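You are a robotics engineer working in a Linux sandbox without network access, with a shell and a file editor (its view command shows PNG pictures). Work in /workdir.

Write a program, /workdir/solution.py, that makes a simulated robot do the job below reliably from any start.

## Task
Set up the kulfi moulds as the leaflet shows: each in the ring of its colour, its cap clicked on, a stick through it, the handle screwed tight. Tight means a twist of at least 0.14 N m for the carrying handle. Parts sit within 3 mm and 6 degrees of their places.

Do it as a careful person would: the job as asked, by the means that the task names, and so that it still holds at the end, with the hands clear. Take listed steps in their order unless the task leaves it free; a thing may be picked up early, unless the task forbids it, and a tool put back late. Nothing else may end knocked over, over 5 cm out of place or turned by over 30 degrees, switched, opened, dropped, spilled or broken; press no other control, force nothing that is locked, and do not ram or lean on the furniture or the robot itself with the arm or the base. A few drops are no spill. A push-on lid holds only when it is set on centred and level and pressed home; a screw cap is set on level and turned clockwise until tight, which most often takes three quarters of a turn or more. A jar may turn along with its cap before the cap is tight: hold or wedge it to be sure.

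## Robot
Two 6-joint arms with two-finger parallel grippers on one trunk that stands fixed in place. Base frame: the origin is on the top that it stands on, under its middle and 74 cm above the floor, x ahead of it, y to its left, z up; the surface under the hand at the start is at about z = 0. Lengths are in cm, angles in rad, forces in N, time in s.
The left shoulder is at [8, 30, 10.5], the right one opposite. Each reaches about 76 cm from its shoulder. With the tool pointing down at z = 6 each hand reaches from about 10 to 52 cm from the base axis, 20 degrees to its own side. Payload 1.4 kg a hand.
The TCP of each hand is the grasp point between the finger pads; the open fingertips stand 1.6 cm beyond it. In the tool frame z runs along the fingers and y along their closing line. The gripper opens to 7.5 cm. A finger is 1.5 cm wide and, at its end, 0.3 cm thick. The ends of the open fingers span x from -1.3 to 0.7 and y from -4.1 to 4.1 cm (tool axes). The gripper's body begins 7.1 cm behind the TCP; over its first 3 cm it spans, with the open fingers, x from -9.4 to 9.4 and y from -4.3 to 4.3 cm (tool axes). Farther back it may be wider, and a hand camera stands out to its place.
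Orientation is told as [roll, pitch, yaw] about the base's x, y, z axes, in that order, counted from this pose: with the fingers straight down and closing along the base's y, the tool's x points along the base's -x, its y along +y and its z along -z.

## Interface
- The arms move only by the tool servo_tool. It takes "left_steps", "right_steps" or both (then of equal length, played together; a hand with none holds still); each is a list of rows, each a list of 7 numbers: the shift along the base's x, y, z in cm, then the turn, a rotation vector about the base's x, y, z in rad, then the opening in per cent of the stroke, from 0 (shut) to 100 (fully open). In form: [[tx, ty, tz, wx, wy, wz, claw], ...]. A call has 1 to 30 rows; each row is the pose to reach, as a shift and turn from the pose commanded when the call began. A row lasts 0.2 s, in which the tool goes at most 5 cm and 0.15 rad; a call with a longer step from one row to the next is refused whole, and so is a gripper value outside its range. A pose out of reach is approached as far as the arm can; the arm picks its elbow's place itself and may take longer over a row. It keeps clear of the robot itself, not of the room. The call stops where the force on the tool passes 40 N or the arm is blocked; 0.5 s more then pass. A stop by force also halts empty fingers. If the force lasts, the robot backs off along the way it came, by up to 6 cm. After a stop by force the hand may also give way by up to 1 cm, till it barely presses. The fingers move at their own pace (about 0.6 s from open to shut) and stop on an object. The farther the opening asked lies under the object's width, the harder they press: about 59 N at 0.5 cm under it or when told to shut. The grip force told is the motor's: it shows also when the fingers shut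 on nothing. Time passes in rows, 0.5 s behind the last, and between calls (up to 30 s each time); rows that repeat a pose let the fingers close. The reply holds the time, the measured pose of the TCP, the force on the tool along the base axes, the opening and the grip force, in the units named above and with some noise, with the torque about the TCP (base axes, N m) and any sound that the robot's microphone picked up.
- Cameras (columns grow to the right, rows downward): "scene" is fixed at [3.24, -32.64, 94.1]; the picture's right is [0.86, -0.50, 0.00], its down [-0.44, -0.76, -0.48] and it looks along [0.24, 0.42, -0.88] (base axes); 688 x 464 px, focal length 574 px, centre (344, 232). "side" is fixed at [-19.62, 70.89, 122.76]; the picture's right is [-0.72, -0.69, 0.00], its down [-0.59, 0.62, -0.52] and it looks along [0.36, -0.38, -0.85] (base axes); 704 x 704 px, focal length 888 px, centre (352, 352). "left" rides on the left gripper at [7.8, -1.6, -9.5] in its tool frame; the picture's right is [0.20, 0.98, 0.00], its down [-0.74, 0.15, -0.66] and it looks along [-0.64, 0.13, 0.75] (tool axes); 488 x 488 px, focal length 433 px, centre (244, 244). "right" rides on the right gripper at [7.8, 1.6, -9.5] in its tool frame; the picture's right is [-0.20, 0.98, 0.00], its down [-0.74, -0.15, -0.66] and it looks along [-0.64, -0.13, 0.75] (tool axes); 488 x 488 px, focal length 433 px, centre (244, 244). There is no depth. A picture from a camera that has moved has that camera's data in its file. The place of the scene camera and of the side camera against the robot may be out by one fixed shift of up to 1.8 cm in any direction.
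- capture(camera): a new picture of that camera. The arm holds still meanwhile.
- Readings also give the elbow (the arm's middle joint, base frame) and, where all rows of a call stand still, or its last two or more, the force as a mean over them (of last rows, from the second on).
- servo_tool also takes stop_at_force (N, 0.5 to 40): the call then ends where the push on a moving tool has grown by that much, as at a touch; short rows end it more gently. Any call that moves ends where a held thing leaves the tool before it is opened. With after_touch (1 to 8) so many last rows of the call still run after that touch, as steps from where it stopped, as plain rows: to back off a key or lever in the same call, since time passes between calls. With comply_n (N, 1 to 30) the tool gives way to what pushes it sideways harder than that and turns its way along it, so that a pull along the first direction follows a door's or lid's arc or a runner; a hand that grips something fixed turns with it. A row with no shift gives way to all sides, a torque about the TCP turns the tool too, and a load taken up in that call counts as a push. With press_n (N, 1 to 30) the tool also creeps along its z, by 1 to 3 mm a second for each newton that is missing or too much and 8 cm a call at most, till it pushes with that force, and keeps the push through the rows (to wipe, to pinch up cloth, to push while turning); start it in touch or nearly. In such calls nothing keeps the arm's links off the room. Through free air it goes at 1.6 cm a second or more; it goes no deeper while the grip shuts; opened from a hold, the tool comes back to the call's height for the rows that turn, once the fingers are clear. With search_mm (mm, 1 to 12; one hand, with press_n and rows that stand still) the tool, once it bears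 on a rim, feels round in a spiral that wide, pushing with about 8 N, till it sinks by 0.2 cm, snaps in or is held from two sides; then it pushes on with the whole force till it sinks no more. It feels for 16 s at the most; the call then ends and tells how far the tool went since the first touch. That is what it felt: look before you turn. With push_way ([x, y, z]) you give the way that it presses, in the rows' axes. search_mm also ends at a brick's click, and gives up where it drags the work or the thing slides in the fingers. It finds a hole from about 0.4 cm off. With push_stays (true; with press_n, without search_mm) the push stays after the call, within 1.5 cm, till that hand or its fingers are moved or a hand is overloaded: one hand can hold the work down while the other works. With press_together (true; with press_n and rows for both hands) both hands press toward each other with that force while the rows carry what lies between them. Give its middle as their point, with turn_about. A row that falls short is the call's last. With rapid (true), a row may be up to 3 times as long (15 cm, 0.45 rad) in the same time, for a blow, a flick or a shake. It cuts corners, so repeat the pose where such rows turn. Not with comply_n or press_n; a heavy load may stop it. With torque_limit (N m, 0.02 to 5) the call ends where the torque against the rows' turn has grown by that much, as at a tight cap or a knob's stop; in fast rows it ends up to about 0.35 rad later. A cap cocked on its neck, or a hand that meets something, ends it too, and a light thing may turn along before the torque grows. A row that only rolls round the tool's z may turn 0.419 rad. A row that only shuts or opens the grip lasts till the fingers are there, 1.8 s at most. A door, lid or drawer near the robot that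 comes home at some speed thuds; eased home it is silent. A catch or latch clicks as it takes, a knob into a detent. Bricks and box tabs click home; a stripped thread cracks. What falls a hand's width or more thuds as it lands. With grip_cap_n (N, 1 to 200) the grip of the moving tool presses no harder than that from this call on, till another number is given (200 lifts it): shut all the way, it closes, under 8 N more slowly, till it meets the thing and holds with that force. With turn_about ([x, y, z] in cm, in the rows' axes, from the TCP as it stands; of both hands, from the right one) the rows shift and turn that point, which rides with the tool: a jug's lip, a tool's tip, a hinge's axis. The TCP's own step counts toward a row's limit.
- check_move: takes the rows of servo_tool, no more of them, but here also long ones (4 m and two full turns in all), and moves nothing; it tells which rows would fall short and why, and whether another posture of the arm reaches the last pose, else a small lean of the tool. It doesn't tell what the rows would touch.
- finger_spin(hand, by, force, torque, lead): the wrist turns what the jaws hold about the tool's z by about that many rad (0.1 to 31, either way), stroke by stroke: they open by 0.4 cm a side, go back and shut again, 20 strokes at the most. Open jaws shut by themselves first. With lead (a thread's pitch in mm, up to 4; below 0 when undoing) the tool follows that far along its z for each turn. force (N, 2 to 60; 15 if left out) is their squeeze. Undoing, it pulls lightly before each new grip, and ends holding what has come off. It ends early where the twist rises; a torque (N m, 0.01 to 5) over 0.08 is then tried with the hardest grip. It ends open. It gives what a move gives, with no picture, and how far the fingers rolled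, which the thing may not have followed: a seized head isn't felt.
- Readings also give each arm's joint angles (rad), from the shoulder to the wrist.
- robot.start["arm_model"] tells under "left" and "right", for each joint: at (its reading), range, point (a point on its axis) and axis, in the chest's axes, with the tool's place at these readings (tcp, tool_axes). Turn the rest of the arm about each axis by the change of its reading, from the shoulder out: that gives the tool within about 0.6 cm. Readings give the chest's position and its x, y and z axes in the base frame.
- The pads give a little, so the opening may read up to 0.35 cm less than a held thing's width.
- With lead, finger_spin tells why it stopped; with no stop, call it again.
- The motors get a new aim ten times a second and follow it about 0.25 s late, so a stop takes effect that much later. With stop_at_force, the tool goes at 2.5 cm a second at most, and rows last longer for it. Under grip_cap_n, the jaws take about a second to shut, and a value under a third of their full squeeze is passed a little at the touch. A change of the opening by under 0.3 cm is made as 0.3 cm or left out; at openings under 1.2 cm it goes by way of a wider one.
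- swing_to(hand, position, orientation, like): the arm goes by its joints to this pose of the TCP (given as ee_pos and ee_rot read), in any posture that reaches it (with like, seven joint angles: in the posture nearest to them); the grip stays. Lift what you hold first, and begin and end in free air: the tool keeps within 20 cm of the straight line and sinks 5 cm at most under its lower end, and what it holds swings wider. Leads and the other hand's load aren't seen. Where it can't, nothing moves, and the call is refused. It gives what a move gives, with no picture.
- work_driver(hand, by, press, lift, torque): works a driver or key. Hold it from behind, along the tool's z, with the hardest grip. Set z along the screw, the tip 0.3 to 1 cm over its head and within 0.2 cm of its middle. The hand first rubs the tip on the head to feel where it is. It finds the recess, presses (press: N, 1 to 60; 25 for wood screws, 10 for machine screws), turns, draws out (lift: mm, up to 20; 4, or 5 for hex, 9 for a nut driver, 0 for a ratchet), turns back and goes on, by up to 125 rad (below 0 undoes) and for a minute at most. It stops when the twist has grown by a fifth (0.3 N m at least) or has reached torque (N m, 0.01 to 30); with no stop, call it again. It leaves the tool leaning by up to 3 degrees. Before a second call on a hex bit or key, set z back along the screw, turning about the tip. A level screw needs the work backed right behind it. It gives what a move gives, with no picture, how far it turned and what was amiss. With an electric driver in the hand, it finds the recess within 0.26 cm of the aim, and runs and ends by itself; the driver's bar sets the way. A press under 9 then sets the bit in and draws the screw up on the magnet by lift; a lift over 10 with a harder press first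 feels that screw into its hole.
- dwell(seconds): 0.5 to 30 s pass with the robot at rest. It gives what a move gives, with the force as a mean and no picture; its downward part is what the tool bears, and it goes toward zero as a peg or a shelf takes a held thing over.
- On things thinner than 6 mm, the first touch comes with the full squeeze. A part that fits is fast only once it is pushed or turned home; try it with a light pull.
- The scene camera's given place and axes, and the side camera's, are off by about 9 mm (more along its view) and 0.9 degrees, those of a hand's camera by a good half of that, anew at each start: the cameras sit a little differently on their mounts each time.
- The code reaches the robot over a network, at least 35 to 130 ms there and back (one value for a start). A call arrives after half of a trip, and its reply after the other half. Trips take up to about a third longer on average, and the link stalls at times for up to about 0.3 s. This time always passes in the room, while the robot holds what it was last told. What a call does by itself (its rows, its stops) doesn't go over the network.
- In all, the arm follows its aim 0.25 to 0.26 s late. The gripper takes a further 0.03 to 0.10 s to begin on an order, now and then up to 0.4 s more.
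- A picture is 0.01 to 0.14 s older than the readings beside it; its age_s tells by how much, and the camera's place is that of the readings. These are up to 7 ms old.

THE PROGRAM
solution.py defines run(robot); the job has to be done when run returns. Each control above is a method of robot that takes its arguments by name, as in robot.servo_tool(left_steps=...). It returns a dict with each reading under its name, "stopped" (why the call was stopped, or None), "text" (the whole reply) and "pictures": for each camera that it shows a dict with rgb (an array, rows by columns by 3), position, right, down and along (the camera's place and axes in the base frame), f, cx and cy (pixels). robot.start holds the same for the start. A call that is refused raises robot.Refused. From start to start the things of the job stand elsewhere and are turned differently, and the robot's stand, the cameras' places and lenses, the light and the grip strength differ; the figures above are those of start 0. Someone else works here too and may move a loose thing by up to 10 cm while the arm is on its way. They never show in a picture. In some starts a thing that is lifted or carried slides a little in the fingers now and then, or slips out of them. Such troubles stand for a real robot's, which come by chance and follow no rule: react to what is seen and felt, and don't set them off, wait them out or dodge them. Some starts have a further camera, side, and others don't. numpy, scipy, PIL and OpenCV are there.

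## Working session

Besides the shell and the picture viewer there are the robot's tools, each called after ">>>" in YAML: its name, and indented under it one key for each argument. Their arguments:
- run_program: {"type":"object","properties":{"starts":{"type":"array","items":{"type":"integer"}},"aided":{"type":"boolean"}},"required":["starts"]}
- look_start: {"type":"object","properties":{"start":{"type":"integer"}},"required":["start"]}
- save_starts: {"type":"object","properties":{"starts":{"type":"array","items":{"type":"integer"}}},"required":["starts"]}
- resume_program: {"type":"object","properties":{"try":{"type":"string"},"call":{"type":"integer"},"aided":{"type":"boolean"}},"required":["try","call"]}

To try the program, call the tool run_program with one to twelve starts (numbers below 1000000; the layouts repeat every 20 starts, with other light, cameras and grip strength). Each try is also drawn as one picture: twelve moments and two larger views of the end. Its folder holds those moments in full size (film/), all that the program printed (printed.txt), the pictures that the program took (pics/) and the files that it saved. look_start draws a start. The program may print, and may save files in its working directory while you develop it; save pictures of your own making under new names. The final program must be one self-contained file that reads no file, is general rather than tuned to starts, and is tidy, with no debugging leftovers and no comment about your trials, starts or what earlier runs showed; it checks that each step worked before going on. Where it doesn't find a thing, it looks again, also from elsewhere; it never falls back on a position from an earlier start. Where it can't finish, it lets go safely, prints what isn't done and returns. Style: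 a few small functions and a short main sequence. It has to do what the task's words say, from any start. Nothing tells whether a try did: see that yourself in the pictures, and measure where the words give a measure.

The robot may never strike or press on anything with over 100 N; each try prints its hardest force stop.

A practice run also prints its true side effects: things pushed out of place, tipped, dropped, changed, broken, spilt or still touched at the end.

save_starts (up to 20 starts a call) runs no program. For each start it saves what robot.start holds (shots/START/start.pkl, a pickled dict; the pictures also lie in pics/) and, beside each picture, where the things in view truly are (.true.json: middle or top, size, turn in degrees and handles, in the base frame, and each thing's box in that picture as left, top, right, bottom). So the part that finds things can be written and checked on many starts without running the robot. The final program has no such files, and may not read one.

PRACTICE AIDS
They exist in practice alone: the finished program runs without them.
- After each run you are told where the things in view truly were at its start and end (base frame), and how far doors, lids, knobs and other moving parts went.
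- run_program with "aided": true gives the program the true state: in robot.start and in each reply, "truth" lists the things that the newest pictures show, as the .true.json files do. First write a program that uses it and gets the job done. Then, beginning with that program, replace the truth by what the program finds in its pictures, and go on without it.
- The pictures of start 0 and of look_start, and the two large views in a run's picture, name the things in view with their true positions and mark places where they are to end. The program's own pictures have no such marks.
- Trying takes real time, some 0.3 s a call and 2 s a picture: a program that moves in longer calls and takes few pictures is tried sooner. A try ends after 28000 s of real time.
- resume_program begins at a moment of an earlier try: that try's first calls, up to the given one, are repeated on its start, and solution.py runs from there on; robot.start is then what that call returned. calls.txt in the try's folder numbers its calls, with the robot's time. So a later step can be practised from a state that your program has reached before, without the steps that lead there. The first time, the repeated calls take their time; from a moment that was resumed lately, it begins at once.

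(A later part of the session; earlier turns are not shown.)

```bash
cd /workdir; cat src/30_room.py src/70_plan.py
```

```text
# ---------------------------------------------------------------- keeping clear

# Balls (x, y, z, radius) that cover the robot. A finger's y counts outward from its pad.
FINGER_BALLS = np.array([
    [0.35, 0.15, 1.3, 0.35], [-0.45, 0.15, 1.2, 0.4], [0.2, 0.3, 0.1, 0.45], [-1.2, 0.3, 0.1, 0.5],
    [0.1, 0.45, -1.4, 0.6], [-2.4, 0.45, -1.3, 0.6], [-0.2, 1.0, -3.1, 1.0], [-1.9, 1.0, -3.1, 1.0], [-3.7, 1.0, -3.3, 1.0],
    [-0.8, 2.0, -5.7, 1.8], [-3.3, 2.0, -5.7, 1.8], [-5.8, 2.0, -6.2, 1.7], [-8.2, 2.0, -6.4, 1.6]])
BODY_BALLS = np.array([
    [-1.3, 2.3, -8.6, 2.2], [-1.3, -2.3, -8.6, 2.2], [-7.5, 2.3, -8.6, 2.2], [-7.5, -2.3, -8.6, 2.2], [-1, 0, -9, 1.9], [-4.4, 0, -9.3, 2.2],
    [-7.7, 0, -8.9, 1.9], [-4.4, 2.4, -8.9, 1.9], [-4.4, -2.4, -8.9, 1.9], [-4.4, 0, -11.5, 3.3], [-4.4, 0, -15.5, 3.3], [1.5, 0.8, -12, 1.3], [5, 1.3, -11.3, 1.3], [8.4, 1.7, -10.3, 2.1]])
LINK_BALLS = [np.array([[0, 0, 0, 4.2], [0, 0, 5, 4.0], [0, 0, 10, 3.5], [0, 0, 15, 3.5], [0, 0, 20.5, 4.2]]),
              np.array([[0, 0, 0, 5.5], [6, 0, 5, 4.5], [12, 0, 6, 3.5], [18, 0, 6, 3.5]]),
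              np.array([[0, 0, 0, 4.5]]), np.array([[0, 0, 3, 3.5], [0, 0, 6.5, 3.3]])]
NO_BALLS = np.zeros((0, 4))


def carried(pose, balls):
    points = apply(pose, balls[:, :3])
    return np.concatenate([points, np.broadcast_to(balls[:, 3:], points.shape[:-1] + (1,))], -1).astype(np.float32)


def hand_balls(side, opening):
    finger = FINGER_BALLS + [0, opening / 2, 0, 0]
    return np.vstack([finger, finger * [1, -1, 1, 1], BODY_BALLS * [1, -1 if side == "left" else 1, 1, 1]])


def corner_gap(a, b):
    return np.where((a > 0) & (b > 0), np.sqrt(a * a + b * b), np.maximum(a, b))


class Solid:
    """A box about its pose, grown sideways by a radius: a cylinder if it has no width. In planning, it counts as no nearer than least."""

    def __init__(self, pose, half, radius=0.0, least=-99.0):
        self.pose, self.half, self.radius, self.least = pose, np.float32(half), radius, least
        self.back = inv(pose).astype(np.float32)

    def gap(self, points):
        x, y, z = abs(self.back[:3, :3] @ points.reshape(-1, 3).T + self.back[:3, 3:]) - self.half[:, None]
        return corner_gap(corner_gap(x, y) - self.radius, z).reshape(points.shape[:-1])

    @property
    def corners(self):
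        box = np.unique(grid(*np.outer(self.half, [-1, 1])), axis=0)
        return apply(self.pose, (box[:, None] + pos(turn(2, np.arange(12) * 30 * DEG) @ shift([self.radius, 0, 0]))).reshape(-1, 3))


def rod(a, b, radius):
    a, b = np.asarray(a, float), np.asarray(b, float)
    return Solid(standing((a + b) / 2, unit(b - a)), (0, 0, np.linalg.norm(b - a) / 2), radius)


POLE = [rod((0, 0, 0), (0, 0, 5), 6), rod((0, 0, 5), (0, 0, 12), 4.5), rod((0, 0, 8), (-12, 0, 45), 4.5)]


def arm_solids(arm, q):
    """An arm at joint angles q, from its base plate out to its fingers."""
    shoulder, elbow, _, wrist, tool = arm.links(q)
    return [Solid(arm.base @ shift([0, 0, -10.5]), (3.6, 10.3, 0.3)), rod(pos(arm.base) - 10.5 * UP, pos(arm.base) - UP, 4),
            rod(pos(shoulder @ shift(-4 * UP)), pos(elbow), 4.5), Solid(elbow @ shift([0, 0, 2]), (5.5, 5, 7.5)), Solid(elbow @ shift([15, 0, 6]), (14, 4, 4.5)),
            Solid(wrist @ shift([-2, 0, 3]), (7, 4, 7)), Solid(tool @ shift([-4.3, 0, -12]), (5.5, 5, 5.5)),
            rod(*apply(tool, np.array([[0, 0, -11.5], [10, 0, -10]])), 3.5), Solid(tool @ shift([-4.3, 0, -2.5]), (5.5, 6.5, 4.2))]


class Room:
    """Solids that one arm has to keep clear of."""

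    def __init__(self, arm, solids):
        self.arm, self.solids, self.foot = arm, solids, arm_solids(arm, arm.q)[1]

    def gaps(self, q, opening, load=NO_BALLS):
        return np.maximum(self.true_gaps(q, opening, load), [-99] + [solid.least for solid in self.solids])

    def true_gaps(self, q, opening, load):
        """At joint angles q, how far the arm with its load (balls in the tool frame) is from itself and from each solid."""
        frames = self.arm.links(q)
        hand = carried(frames[-1], np.vstack([hand_balls(self.arm.side, opening), load]))
        arm = np.concatenate([carried(frame, balls) for frame, balls in zip(frames, LINK_BALLS)], -2)
        apart = np.linalg.norm(hand[..., None, :3] - arm[..., None, :8, :3], axis=-1) - hand[..., None, 3] - arm[..., None, :8, 3]
        own = np.minimum(apart.min(-1) - 0.5, self.foot.gap(hand[..., :3]) - hand[..., 3]).min(-1)
        balls = np.concatenate([hand, arm[..., 3:, :]], -2)
        points, radii = np.ascontiguousarray(balls[..., :3]), balls[..., 3]
        return np.stack([own] + [(solid.gap(points) - radii).min(-1) for solid in self.solids], -1)

    def route(self, goal, load, stops, margin=2.5):
        """The shortest clear way through joint space: straight, or by one or two of the stops."""
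        def length(a, b):
            return np.linalg.norm((a - b) * [1.6, 1.2, 1.2, 1, 0.8, 0.7], axis=-1)

        def clear(a, b):
            q = a[..., None, :] + np.linspace(0, 1, 24)[1:-1, None] * (b - a)[..., None, :]
            away = np.linalg.norm(pos(arm.forward(q))[..., None, :] - pos(ends), axis=-1)
            needed = np.minimum(margin, (end_gaps + 0.2 * away[..., None]).min(-2))
            return (self.true_gaps(q, opening, load) > needed).all((-1, -2))

        arm, start, opening = self.arm, self.arm.q, max(self.arm.width, self.arm.opening)
        ends, end_gaps = arm.forward(np.array([start, goal])), self.true_gaps(np.array([start, goal]), opening, load)
        end_gaps = np.minimum(0.75 * end_gaps, end_gaps) - 0.15
        if clear(start, goal):
            return [goal]
        raised = [shift([*(back * unit(pos(arm.base) - pos(end))[:2]), up]) @ end @ turn(1, -tilt * DEG)
                  for end in ends for up in (3, 7, 12, 17) for tilt in (-20, 0, 15, 30) for back in (0, 7)]
        stops = np.vstack([arm.inverse(np.array(raised)), stops[np.argsort(length(stops, start) + length(stops, goal))[:60]]])
        stops = stops[joint_room(stops) > 0.04]
        stops = stops[(self.true_gaps(stops, opening, load) > np.minimum(0.6 * margin, end_gaps.min(0) + 1)).all(-1)]
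        first, last = stops[clear(start, stops)], stops[clear(stops, goal)]
        total = length(start, first)[:, None] + length(first[:, None], last) + length(last, goal) + 0.3 * (first[:, None] != last).any(-1)
        i, j = np.unravel_index(np.argsort(total, axis=None)[:400], total.shape)
        for n in range(0, len(i), 20):
            a, b = first[i[n:n + 20]], last[j[n:n + 20]]
            for k in np.flatnonzero(clear(a, b)):
                return [a[k], goal] if (a[k] == b[k]).all() else [a[k], b[k], goal]
        raise Failed("no clear way for the arm")


# ---------------------------------------------------------------- planning grips

SPINS = headings(10)
HOVER = 2.5     # how high over its seat a part waits to be lined up


def squared(pose):
    """The pose of a round thing, spun so that its y axis is level if it leans."""
    x, y, z = pose[:3, 2]
    return pose if z > 0.995 else shift(pos(pose)) @ turn(2, np.arctan2(y, x)) @ turn(1, np.arccos(z))


def clamped(held):
    """A part's pose in the tool frame once the pads have centred and squared it."""
    point = pos(inv(held)) * UP
    return shift(pos(held @ shift(point)) * [1, 0, 1]) @ turn(1, np.arctan2(held[..., 0, 2], held[..., 2, 2])) @ shift(-point)


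def rate(room, tools, offsets, opening, leeway):
    """What it costs to work at each tool pose and at its offsets: tight room, joints near their limits, jaws off level.

    Plans are made with as little leeway as will do, and carried out with some more.
    """
    q = room.arm.inverse(shift(offsets) @ tools)
    slant, spare = abs(tools[..., 2, 1]), joint_room(q).min(0)
    able, costs = (spare > 0.06 - 0.1 * leeway) & (slant < 0.42 + 0.2 * leeway), np.full(spare.shape, np.inf)
    if able.any():
        gaps, (_, _, elbow, _, yaw, roll) = room.gaps(q[:, able], opening).min(0), q[0, able].T
        tight = 0.4 * (2 - gaps).clip(0)**2 + 10 * (0.15 - gaps).clip(0)
        costs[able] = (np.where(gaps.min(-1) > 0.15 - leeway, tight.sum(-1), np.inf) + 5 * slant[able]
                       + 30 * (0.25 - spare[able]).clip(0)**2 + 0.6 * yaw**2 + 0.4 * roll**2 + 45 * (1.05 - elbow).clip(0)**2)
    return costs


def tilt(tools):
    return np.arccos(-tools[..., 2, 2].clip(-1, 1)) / DEG


def likeness(tools, tool):
    return 1 - np.tanh(3 * np.linalg.norm(rotvec(tools @ inv(tool)), axis=-1))


def rate_takes(room, part, grips, leeway):
    """Tool poses, by grip and spin, to take a part, and their costs."""
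    tools = squared(part.pose) @ SPINS @ grips[:, None]
    way = part.approach(tools)
    costs = rate(room, tools, np.array([0 * way, way / 2, way, 0 * way + part.lift * UP]), part.opening, leeway)
    costs += sum(3 * likeness(tools, tool)**0.3 for tool in part.failed_tools)
    return tools, costs + (0.04 * abs(tilt(grips) - part.best_tilt) + 6 * abs(grips[:, 2, 1]))[:, None]


def rate_puts(room, part, grips, goal, depth, leeway):
    """Tool poses, by grip and spin, to put a part at goal from by depth higher up, and their costs."""
    tools = squared(goal) @ SPINS @ grips[:, None]
    return tools, rate(room, tools, np.outer([0, 0.5, 1], (depth + HOVER) * UP)[:, None, None], part.widths[1] + 1.3, leeway)


class Move:
    """The cheapest way for one of some hands to take a part to a goal: its home, or a place on the table."""

    def __init__(self, job, hands, part, goal=None, leeway=0, under_way=False):
        self.part, self.goal, self.leeway, self.cost, grips = part, goal, leeway, np.inf, part.grips(goal)
        for hand in hands:
            room = job.room(hand)
            room.solids += job.scene.stacks(part) if goal is None else []
            tools, takes = rate_takes(room, part, grips, leeway)
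            takes += (0.7 * (tilt(grips) - part.most_tilt).clip(0)[:, None] if goal is None else 0) - 2 * under_way * likeness(tools, hand.pose)
            able = np.flatnonzero(takes.min(1) < np.inf)
            if len(able):
                _, puts = rate_puts(job.room(hand, part), part, inv(clamped(inv(grips[able]))), *self.ending(job.scene), leeway)
                costs = takes[able].min(1) + puts.min(1)
                if costs.min() < self.cost:
                    grip = able[costs.argmin()]
                    self.cost, self.hand, self.tool = costs.min(), hand, tools[grip, takes[grip].argmin()]

    def ending(self, scene):
        """Where the part is let go, and how deep it goes in to get there."""
        part = self.part
        return (scene.home(part.ring, part.seat), part.entry - part.seat) if self.goal is None else (self.goal, 1.0)


def hemmed_in(job, part):
    """Whether the filled stand would leave no good way to take a part."""
    rooms = [Room(hand, job.room(hand).solids + job.scene.stacks(part)) for hand in job.hands]
    return part.pose is not None and min(rate_takes(room, part, part.grips(None), 0)[1].min() for room in rooms) > 9


def staging_places(job, part, count=10):
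    """Free places on the table that suit both the hand nearest to a part and the one nearest to its home."""
    spots, room = job.scene.free_spots(part)
    costs = 0.5 * (9 - room).clip(0) + np.where(room < 4.5, np.inf, 0)
    for end in (part.middle, pos(job.scene.home(part.ring, 0))):
        base = min((pos(hand.base) for hand in job.hands), key=lambda p: np.linalg.norm(p - end))
        costs += (np.linalg.norm(pos(spots) - base, axis=1) - 33)**2 / 60 + np.linalg.norm(pos(spots) - end, axis=1) / 25
    while count and costs.min() < np.inf:
        spot, count = spots[costs.argmin()], count - 1
        costs[np.linalg.norm(pos(spots) - pos(spot), axis=1) < 5] = np.inf
        yield spot


def placed(part, pose):
    part = copy.copy(part)
    part.pose = pose
    return part


def options(job, parts, leeway):
    """Moves that take one of the parts home, or else to where it can be taken home from, each with what it costs in all."""
    def plan(part, goal=None):
        return Move(job, job.hands, part, goal, leeway)

    found = [(move.cost - 6, move) for move in map(plan, parts)]
    for part in parts if min(cost for cost, _ in found) > 3 else []:
        spots = list(staging_places(job, part))
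        moves = [plan(part, spot) for spot in spots if not part.thin]
        found += [(move.cost / 2 + plan(placed(part, move.goal)).cost, move) for move in moves if move.cost < np.inf]
        if part.lying and min(cost for cost, _ in found) > 15:
            for spot, move in ((spot, plan(part, lying)) for spot in spots[:3] for lying in job.scene.lying_at(spot, part.shape)):
                if move.cost < np.inf:
                    turned = placed(part, move.goal)
                    found.append((5 + move.cost / 2 + min(plan(turned).cost, np.inf if part.thin else plan(turned, spot).cost), move))
    return found


def next_move(job, parts):
    for leeway in (0, 0.3, 0.6):
        cost, move = min(options(job, parts, leeway), key=lambda option: option[0])
        if cost < np.inf:
            return move
    raise Failed(f"no way to take the {parts[0]} home")
```

```bash
cd /workdir; cat src/85_job.py
```

```text
# ---------------------------------------------------------------- handling parts

PITCH = 0.125 / (2 * np.pi)     # how far the handle's thread advances for each rad
SLIPS = turn(1, np.arange(-36, 37, 9) * DEG)     # how a part may turn between the pads


class Job(Watcher):
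    missed = ()

    def guesses(self, view, part):
        """Where a part is taken to be, then where else a view has it, then how else it may rest there."""
        yield part.pose
        if part.shown is not STICK_IN_HOLDER:
            fit = self.scene.search(part, Overhead([view], part.middle - 16, part.middle + 16))
            yield from [fit.pose] if fit and fit.merit > 0.35 else []
            yield from self.scene.resting(part.shape, part.pose)

    def spot(self, hand, part, slack):
        """Notes exactly where a part is, looking round it if it has been moved."""
        view = self.scene.bare(self.look(hand), part) if part.shown is STICK else self.look(hand)
        for guess in self.guesses(view, part):
            clear = next(self.scene.unhidden([view], apply(guess, part.shown.core)[1], *self.scene.stack(part)))
            loose = 0.015 if guess[2, 2] > 0.999 else 0.06
            fit = look_closely(part.shown, part.shade, guess, [clear], np.array([slack, slack, 0.6 * slack, loose, loose, 0.1]))
            if fit.support > (0.48 if guess is part.pose else 0.56) and fit.filled > 0.3 and fit.seen > 20:
                hole = 3.5 * UP
                part.pose = shift(pos(fit.pose @ shift(hole)) - hole) if part.shown is STICK_IN_HOLDER else fit.pose
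                return
        part.pose = None
        raise Failed(f"the {part} isn't where it was")

    def take(self, move, lift):
        hand, part, leeway = move.hand, move.part, move.leeway + 0.35
        hand.opening = part.opening
        for _ in range(4):
            self.travel(hand, hand.inverse(shift(part.approach(move.tool)) @ move.tool))
            self.spot(hand, part, 0.7)
            move = Move(self, [hand], part, move.goal, leeway, under_way=True)
            if move.cost == np.inf:
                raise Failed(f"the {part} can't be taken as planned")
            if np.linalg.norm(difference(shift(part.approach(move.tool)) @ move.tool, hand.pose) * [1, 1, 1, 6, 6, 6]) < 2:
                break
        grip = inv(part.pose) @ move.tool
        hand.line(shift(0.55 * part.approach(move.tool)) @ move.tool, 1.0)
        self.spot(hand, part, 0.3)
        tool = part.pose @ grip
        if np.linalg.norm(pos(tool) - pos(move.tool)) > 1.5:
            raise Failed(f"the {part} has moved")
        hand.line(tool, 0.6)
        hand.settle(tool, within=0.15, height=0.2)
        if np.linalg.norm(pos(tool) - pos(hand.pose)) > 0.8:
            hand.line(shift(part.approach(tool)) @ tool, 1.0)
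            raise Failed(f"something is in the way of taking the {part}")
        hand.grip(0, part.force)
        hand.part, hand.held = part, clamped(inv(hand.pose) @ part.pose)
        hand.check_grip()
        hand.line(shift(lift * UP) @ hand.pose, 1.0)
        if part.shape is STICK and (hand.force[2] < -5.5 or np.linalg.norm(hand.torque) > 0.25):
            hand.line(tool, 0.5)
            self.let_go(hand)
            raise Failed("the stick is caught")

    def hover(self, hand, goal, depth):
        """The tool pose at which the held part best waits over its goal."""
        tools, costs = rate_puts(self.room(hand, hand.part), hand.part, inv(hand.held)[None], goal, depth, 1)
        if costs.min() == np.inf:
            raise Failed(f"the {hand.part} can't be put there as it is held")
        costs += np.tanh(4 * np.linalg.norm(tools[..., :3, 1] - hand.pose[:3, 1], axis=-1))
        return shift((depth + HOVER) * UP) @ tools[0, costs.argmin()]

    def sight_load(self, hand, *views):
        """Notes how the part sits in the hand, by some views of it. Tells whether they show it."""
        part, views = hand.part, [copy.copy(view) for view in views]
        for view in views:
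            view.pose = inv(hand.pose) @ view.pose
        slack = np.array([0.8, 0.12, 0.5, 0.012, 0.12, 0.012])
        if part.thin:
            slack = slack * ([0.3, 1, 0.3, 1, 0.3, 1] if len(views) == 1 else [1.4, 6 if part.shape is HANDLE else 1, 1.5, 1, 1, 1])
        fit = look_closely(part.shape, part.shade, hand.held, views, slack)
        if fit.support < 0.66 and len(views) > part.thin:
            slipped = [look_closely(part.shape, part.shade, held, views, slack * [1.2, 1, 2, 1, 1, 1]) for held in SLIPS @ hand.held]
            best = max(slipped, key=lambda fit: fit.support * (1 + fit.filled))
            fit = best if best.support * (1 + best.filled) > 1.1 * fit.support * (1 + fit.filled) else fit
        if fit.support > 0.45:
            hand.held = fit.pose
        return fit.support > 0.45

    def sight_seat(self, view, part, slack, note=True):
        """The part's seat as a view has it, going by the whole stand and then by the part under it; None if the view doesn't show it."""
        scene, view, under = self.scene, self.without_loads(view), self.scene.under(part)
        stand = scene.fit_stand(view, scene.stand, np.array([slack, slack, 0.6 * slack, 0.015, 0.015, slack / 12]))
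        error, seat, support = stand.pose @ inv(scene.stand), scene.seat(part), stand.support
        if under:
            view.pose = inv(error) @ view.pose
            clear = next(scene.unhidden([view], apply(under.pose, under.top.core)[1], part, *scene.stack(under)))
            fit = look_closely(under.top, under.shade, under.pose, [clear], np.array([0.4, 0.4, 0.01, 0.01, 0.01, 0.01]))
            if fit.support > 0.55 and fit.seen > 55 and fit.filled > 0.5:
                seat, support = fit.pose @ shift(-under.rest * UP), support + fit.support - 0.55
        if support < 0.45 or stand.seen < 40:
            return None
        if note:
            if under:
                under.pose = seat @ shift(under.rest * UP)
            scene.move_stand(stand.pose)
        return error @ seat

    def find_seat(self, hand):
        """Carries the held part to where its seat is in sight, and finds the stand anew if it has been moved."""
        part, scene = hand.part, self.scene
        for _ in range(3):
            hover = self.hover(hand, scene.home(part.ring, part.seat), part.entry - part.seat)
            self.travel(hand, self.vantage(hand, hover, pos(scene.home(part.ring, part.entry))))
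            hand.check_grip()
            view = self.look(hand)
            self.sight_load(hand, view)
            seat = self.sight_seat(view, part, 0.7)
            if seat is not None:
                return seat
            self.stand_views()
        raise Failed(f"the place for the {part} can't be made out")

    def side_view(self, hand, seat):
        """The other hand's view of the held part, set right by the seat in it."""
        part, view = hand.part, self.look(self.other(hand))
        there = self.sight_seat(view, part, 0.7, False)
        if there is None:
            raise Failed(f"the place for the {part} is out of sight")
        view.pose = shift(pos((seat - there) @ shift(part.entry * UP))) @ view.pose
        return next(self.scene.unhidden([view], pos(hand.pose @ hand.held) + UP, *self.scene.stack(part)))

    def measure(self, hand, seat, slack):
        """Looks at the held part and its seat together. Returns the seat's frame."""
        hand.check_grip()
        part = hand.part
        if part is self.scene.handle:
            first = self.side_view(hand, seat)
            self.watch(hand, pos(seat) + part.entry * UP, unit(pos(first.pose - seat) * [1, 1, 0]))
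            self.sight_load(hand, first, self.side_view(hand, seat))
            return seat
        view = self.look(hand)
        if not part.thin:
            self.sight_load(hand, view)
        here = self.sight_seat(view, part, slack)
        seat = seat if here is None else here
        if part.thin:
            self.sight_load(hand, view, self.side_view(hand, seat))
        return seat

    def line_up(self, hand, seat):
        """Holds the part just over its seat. Returns the seat's frame as seen from there."""
        part = hand.part
        for n in range(5):
            trial = part.thin and n == 0
            tool = hand.over(seat, part.gap + 1.2 * trial)
            if np.linalg.norm(rotvec(tool @ inv(hand.pose))) > 12 * DEG:
                raise Failed(f"the {part} has turned in the fingers")
            hand.settle(tool, pos(hand.held), within=0.05)
            seat = self.measure(hand, seat, 0.25 if n else 0.45)
            height = pos(inv(seat) @ hand.pose @ hand.held)[2] - part.entry
            miss = difference(hand.pose @ hand.held, hand.over(seat, height) @ hand.held)
            ev("miss", miss[:2], round(height, 2), miss[3:5] / DEG)
            if np.hypot(*miss[:2]) < part.play and np.linalg.norm(miss[3:]) < 2.5 * DEG and not trial:
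                break
        return seat

    def enter(self, hand, seat, depth):
        """Lines the held part up and lowers it by depth into its seat, anew if it meets the rim. Returns the seat's frame."""
        part = hand.part
        for _ in range(3):
            seat, foot = self.line_up(hand, seat), pos(hand.held)
            hand.dip(hand.over(seat, 0.45), foot)
            hand.trim(hand.over(seat, pos(inv(seat) @ hand.pose @ hand.held)[2] - part.entry), foot, 0.05)
            ev("ready", pos(inv(seat) @ hand.pose @ hand.held), hand.force)
            for _ in range(2):
                hand.dip(hand.over(seat, -0.6), foot)
            ev("dipped", pos(inv(seat) @ hand.pose @ hand.held), hand.force)
            if depth > 0.6:
                hand.line(hand.holding(seat, part.entry - depth), 0.25)
            ev("enter", pos(inv(seat) @ hand.pose @ hand.held), hand.force)
            if pos(inv(seat) @ hand.pose @ hand.held)[2] < part.entry - max(depth / 2, depth - 0.55):
                return seat
            hand.dip(hand.over(seat, part.gap), foot)
        raise Failed(f"the {part} doesn't go in")

    def let_go(self, hand):
        part = hand.part
        way = placed(part, hand.pose @ hand.held).approach(hand.pose)
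        hand.relax()
        hand.grip(min(hand.width + 1.4, FULL_OPENING))
        hand.part = None
        with suppress(Failed):
            hand.line(shift(way) @ hand.pose, 1.0)

    def set_down(self, hand, goal, depth=1.0):
        """Puts the held part on the table."""
        part = hand.part
        self.travel(hand, hand.inverse(self.hover(hand, goal, depth)))
        hand.check_grip()
        self.sight_load(hand, self.look(hand))
        hand.settle(shift(depth * UP) @ hand.holding(goal, 0), pos(hand.held), within=0.15)
        hand.line(shift(-0.15 * UP) @ hand.holding(goal, 0), 0.25)
        part.pose = self.scene.resting(part.shape, goal)[0]
        self.let_go(hand)

    def seat_mould(self, hand, seat):
        seat = self.enter(hand, seat, 1.2)
        hand.line(hand.holding(seat, 2.0), 0.6)
        hand.settle(hand.holding(seat, 1.6), pos(hand.held))
        hand.line(hand.holding(seat, Mould.seat), 0.25)

    def seat_cap(self, hand, seat):
        """Presses the cap ever harder until it clicks, and takes a fresh grip if it doesn't."""
        hand.snapped = False
        seat = self.enter(hand, seat, 0.6)
        tool = hand.holding(seat, Cap.seat + 0.1)
        for _ in range(3):
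            with suppress(Failed):
                for _ in range(7):
                    if not hand.snapped:
                        hand.press(5, pos(hand.held))
                        ev("press", pos(inv(seat) @ hand.pose @ hand.held), hand.force)
            if hand.snapped:
                return
            hand.relax()
            hand.grip(hand.width + 1.2)
            hand.settle(tool, within=0.15)
            hand.grip(0, Cap.force)
            hand.check_grip()
        raise Failed(f"the {hand.part} doesn't click")

    def seat_stick(self, hand, seat):
        seat = self.enter(hand, seat, 1.9)
        hand.line(hand.holding(seat, Stick.seat), 0.5)
        ev("stick", pos(inv(seat) @ hand.pose @ hand.held), hand.force)
        if pos(inv(seat) @ hand.pose @ hand.held)[2] > Stick.seat + 1:
            raise Failed("the stick is stuck")

    def seat_handle(self, hand, seat):
        handle = hand.part
        self.enter(hand, seat, 0.6)
        for _ in range(2):
            hand.press(3, pos(hand.held))
        ev("handle", pos(inv(seat) @ hand.pose @ hand.held), hand.force)
        if pos(inv(seat) @ hand.pose @ hand.held)[2] > handle.seat + 0.3:
            raise Failed("the handle doesn't go onto its stud")

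    def stroke(self, hand):
        """The tool poses of the widest clockwise turn that the hand can give the handle as it holds it."""
        axis = pos(hand.pose @ hand.held @ shift(KNOB.core[1]))
        tools = shift(axis) @ headings(5, 65)[::-1] @ shift(-axis) @ hand.pose
        q, here = hand.inverse(tools), len(tools) // 2
        able = (joint_room(q) > 0.1) & (self.room(hand, hand.part).gaps(q, 4.5).min(-1) > 0.6)
        return tools[here - np.cumprod(able[here - 1::-1]).sum():here + 1 + np.cumprod(able[here + 1:]).sum()]

    def screw(self, hand):
        """Turns the handle stroke by stroke, until a fresh grip meets the tightening torque at once."""
        self.park(self.other(hand))
        tools, turned, snug = self.stroke(hand), 0, False
        while turned < 7 * 360 * DEG and len(tools) > 4:
            path, before = hand.inverse(shift(-min(PITCH * turned, 0.5) * UP) @ tools), hand.pose
            stopped = hand.follow(path[abs(path - hand.q).sum(1).argmin():], torque_limit=0.2)
            angle = -difference(hand.pose, before)[5]
            ev("turn", round((turned + angle) / DEG), stopped, hand.torque)
            if snug and stopped and angle < 20 * DEG:
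                return self.wrench(hand)
            turned, snug = turned + max(angle, 20 * DEG), stopped
            hand.relax()
            hand.grip(4.4)
            hand.follow(path[abs(path - hand.q).sum(1).argmin()::-1])
            hand.settle(hand.forward(path[0]), within=0.15)
            hand.grip(0, Handle.force)
            hand.check_grip()
        raise Failed("the handle doesn't get tight")

    def wrench(self, hand):
        """Gives the snug handle a last, slow and firm twist."""
        axis = pos(hand.pose @ hand.held @ shift(KNOB.core[1]))
        hand.follow(hand.inverse(shift(axis) @ turn(2, -np.arange(1, 9) * 2 * DEG) @ shift(-axis) @ hand.pose), torque_limit=0.35)
        ev("wrench", hand.torque)

    def lift_clear(self, hand):
        """Draws the held part up out of its seat."""
        hand.check_grip()
        hand.line(shift(max(hand.part.entry + HOVER - pos(hand.pose @ hand.held)[2], 0) * UP) @ hand.pose, 0.6)

    def bring_home(self, hand):
        """Puts the held part into its seat, in up to three goes."""
        part, scene = hand.part, self.scene
        for last in (False, False, True):
            try:
                seat = self.find_seat(hand)
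                self.travel(hand, hand.inverse(self.hover(hand, shift(pos(seat) + part.seat * UP), part.entry - part.seat)))
                if part.thin:
                    self.watch(hand, pos(seat) + (part.entry + 0.5) * UP, np.cross(UP, hand.pose[:3, 1]), 0.7 * UP)
                return {Mould: self.seat_mould, Cap: self.seat_cap, Stick: self.seat_stick, Handle: self.seat_handle}[type(part)](hand, seat)
            except Failed:
                if last:
                    raise
            self.lift_clear(hand)
            if isinstance(part, Stick):
                part.ring = min(scene.free_rings, key=lambda ring: (ring - part.ring - 1) % len(COLOURS))
            if scene.under(part):
                self.sight_home(scene.under(part), self.stand_views())

    def carry_out(self, move):
        hand, part = move.hand, move.part
        self.take(move, part.lift)
        if move.goal is not None:
            return self.set_down(hand, move.goal)
        self.bring_home(hand)
        self.scene.note_home(part)
        if part is self.scene.handle:
            self.screw(hand)
        self.let_go(hand)

    def put_aside(self, hand):
        """Puts the held part back where it was or on a free place; tilted, if it can't be put down square as it is held."""
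        part, scene = hand.part, self.scene
        self.lift_clear(hand)
        goals, room = [] if part.shown is STICK_IN_HOLDER else [(-2, part.pose)], self.room(hand, part)
        for spot in staging_places(self, part, 5):
            goals += [(0, goal) for goal in (scene.lying_at(spot, part.shape) if part.thin else [spot])]
            for tool in hand_pose(0, np.array([-35, -15, 10]) * DEG):
                balls = carried(tool, np.vstack([hand.load, hand_balls(hand.side, hand.width)]))
                tilted = shift([*-placed(part, tool @ hand.held).middle[:2], 0.2 - (balls[:, 2] - balls[:, 3]).min()]) @ tool @ hand.held
                goals += [(15 + 20 * abs(tilted[2, 2] - (not part.thin)), goal) for goal in spot @ headings(60) @ tilted]
        costs = [cost + rate_puts(room, part, inv(hand.held)[None], goal, 1, 0.5)[1].min() for cost, goal in goals]
        self.set_down(hand, goals[np.argmin(costs)][1])

    def recover(self):
        """Puts down what a hand still holds, or lets go of it if it is home or there is no other way."""
        for hand in self.hands:
            part = hand.part
            if part is not None and not part.done:
                with suppress(Failed):
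                    self.put_aside(hand)
            if hand.part is not None:
                part.done, part.pose = False, None
                with suppress(Failed):
                    self.let_go(hand)

    def stand_views(self):
        """Finds the stand exactly. Returns views of it from above, each set right by the stand in it."""
        scene = self.scene
        for _ in range(3):
            views = []
            for view in self.scan(apply(scene.stand, RING_PLACES + 9 * UP), np.full(len(RING_PLACES), 2.2), 4):
                fit = self.spot_stand(view, pos(scene.stand) - 22, pos(scene.stand) + 22)
                if fit and fit.seen > 300:
                    scene.move_stand(fit.pose)
                    view.pose = inv(fit.pose) @ view.pose
                    views.append(view)
            for view in views:
                view.pose = scene.stand @ view.pose
            if len(views) > 1:
                return views
            self.locate_stand()
        raise Failed("the stand can't be looked over")

    def sight_home(self, part, views):
        """Notes how a part stands in its place. Returns how far its top is off, or None if the views don't show it there."""
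        home, top = self.scene.home(part.ring, part.rest), shift(part.shape.length * UP)
        clear = list(self.scene.unhidden(views, apply(home, part.top.core)[1], *self.scene.stack(part)))
        fit = look_closely(part.top, part.shade, home, clear, np.array([0.8, 0.8, 0.3, 0.03, 0.03, 0.01]))
        ev("inspect", part, round(fit.support, 2), round(fit.filled, 2), pos(fit.pose @ top - home @ top))
        if fit.support < 0.45 or fit.filled < 0.3:
            return None
        if not part.thin:
            part.pose = shift((part.rest - pos(fit.pose)[2]) * UP) @ fit.pose
        return np.linalg.norm(pos(part.pose @ top - home @ top)[:2])

    def inspect(self, parts):
        """Looks whether parts are home. Those that turn up elsewhere count as not done; returns those that lean."""
        views = self.stand_views()
        offsets = {part: self.sight_home(part, views) for part in parts}
        missing = [part for part in parts if offsets[part] is None]
        for part in missing:
            part.done, part.pose = False, None
        self.find(missing, [])
        for part in missing:
            if part.pose is None:
                self.scene.note_home(part)
        return [part for part in parts if part not in missing and not part.thin and offsets[part] > 0.3]

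    def straighten(self, part):
        """Lifts a leaning mould a little, by itself or by its cap, and sets it down upright."""
        move = Move(self, self.hands, part)
        if move.cost < np.inf:
            hand, scene = move.hand, self.scene
            self.take(move, 0.4)
            fit = scene.fit_stand(self.look(hand), scene.stand, np.array([0.5, 0.5, 0.3, 0.015, 0.015, 0.04]))
            seat = (fit.pose @ inv(scene.stand) if fit.support > 0.5 else np.eye(4)) @ scene.home(part.ring, 0)
            hand.settle(hand.holding(seat, part.rest + 0.4), pos(hand.held), within=0.05)
            hand.line(hand.holding(seat, part.rest - 0.05), 0.2)
            self.let_go(hand)
            scene.note_home(part)

    def next_move(self, parts):
        """Plans for the parts that are not home yet. Those that are lost are looked for, and left till last if they don't turn up."""
        if any(isinstance(part, Stick) and part.pose is None and part not in self.missed for part in parts):
            self.find_holder()
        lost = [part for part in parts if part.pose is None]
        self.find(lost if len(lost) == len(parts) else [part for part in lost if part not in self.missed], [])
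        self.missed, found = ([part for part in parts if (part.pose is None) is missing] for missing in (True, False))
        if not found:
            raise Failed(f"the {parts[0]} is nowhere to be seen")
        if isinstance(parts[0], Stick):
            self.share_rings(found)
        return next_move(self, found)

    def attempt(self, move):
        """Carries out a move; if it fails, that grip is less liked from then on."""
        try:
            self.carry_out(move)
        except Failed:
            move.part.failed_tools += (move.tool,)
            raise
        move.part.failed_tools = ()

    def install(self, parts):
        """Takes parts home one by one and looks them over, going on after a mishap."""
        scene, rounds, mishaps = self.scene, 0, 0
        for _ in range(4 * len(parts) + 8):
            try:
                checkpoint(self)
                left = [part for part in parts if not part.done]
                if left:
                    self.attempt(self.next_move(left))
                    continue
                leaning, rounds = self.inspect(parts + [cap for cap in scene.caps if cap.done and cap not in parts]), rounds + 1
                if all(part.done for part in parts) and (not leaning or rounds > 2):
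                    return
                for part in leaning:
                    self.straighten(part)
            except Failed as mishap:
                print("Mishap:", mishap)
                self.recover()
                mishaps += 1
                if mishaps > 7:
                    break
        if not all(part.done for part in parts):
            raise Failed(f"not every {type(parts[0]).__name__.lower()} could be put in its place")

    def lay_out(self, parts):
        """Moves the parts that can't be taken home from where they lie."""
        for part in parts:
            try:
                checkpoint(self)
                move = self.next_move([part])
                if move.goal is not None:
                    self.attempt(move)
            except Failed:
                self.recover()

    def finish(self):
        """Lets go, gets the hands clear and tells what isn't done."""
        self.recover()
        for hand in self.hands * 2:
            with suppress(Failed):
                self.park(hand)
        left = [str(part) for part in self.scene.parts if not part.done]
        print("Not done: " + ", ".join(left) if left else "The kulfi set is put together.")

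    def share_rings(self, sticks):
        """Gives the sticks the free ring that lies farthest from the arm beside them, and a lying one the handier end for its foot."""
        for stick in sticks:
            base = min((pos(hand.base) for hand in self.hands), key=lambda base: np.linalg.norm(base - stick.middle))
            stick.ring = max(self.scene.free_rings, key=lambda ring: np.linalg.norm(pos(self.scene.home(ring, 0)) - base))
            if stick.lying:
                ways = stick.pose, stick.pose @ shift(STICK.length * UP) @ turn(0, np.pi)
                stick.pose = min(ways, key=lambda pose: Move(self, self.hands, placed(stick, pose)).cost)
```

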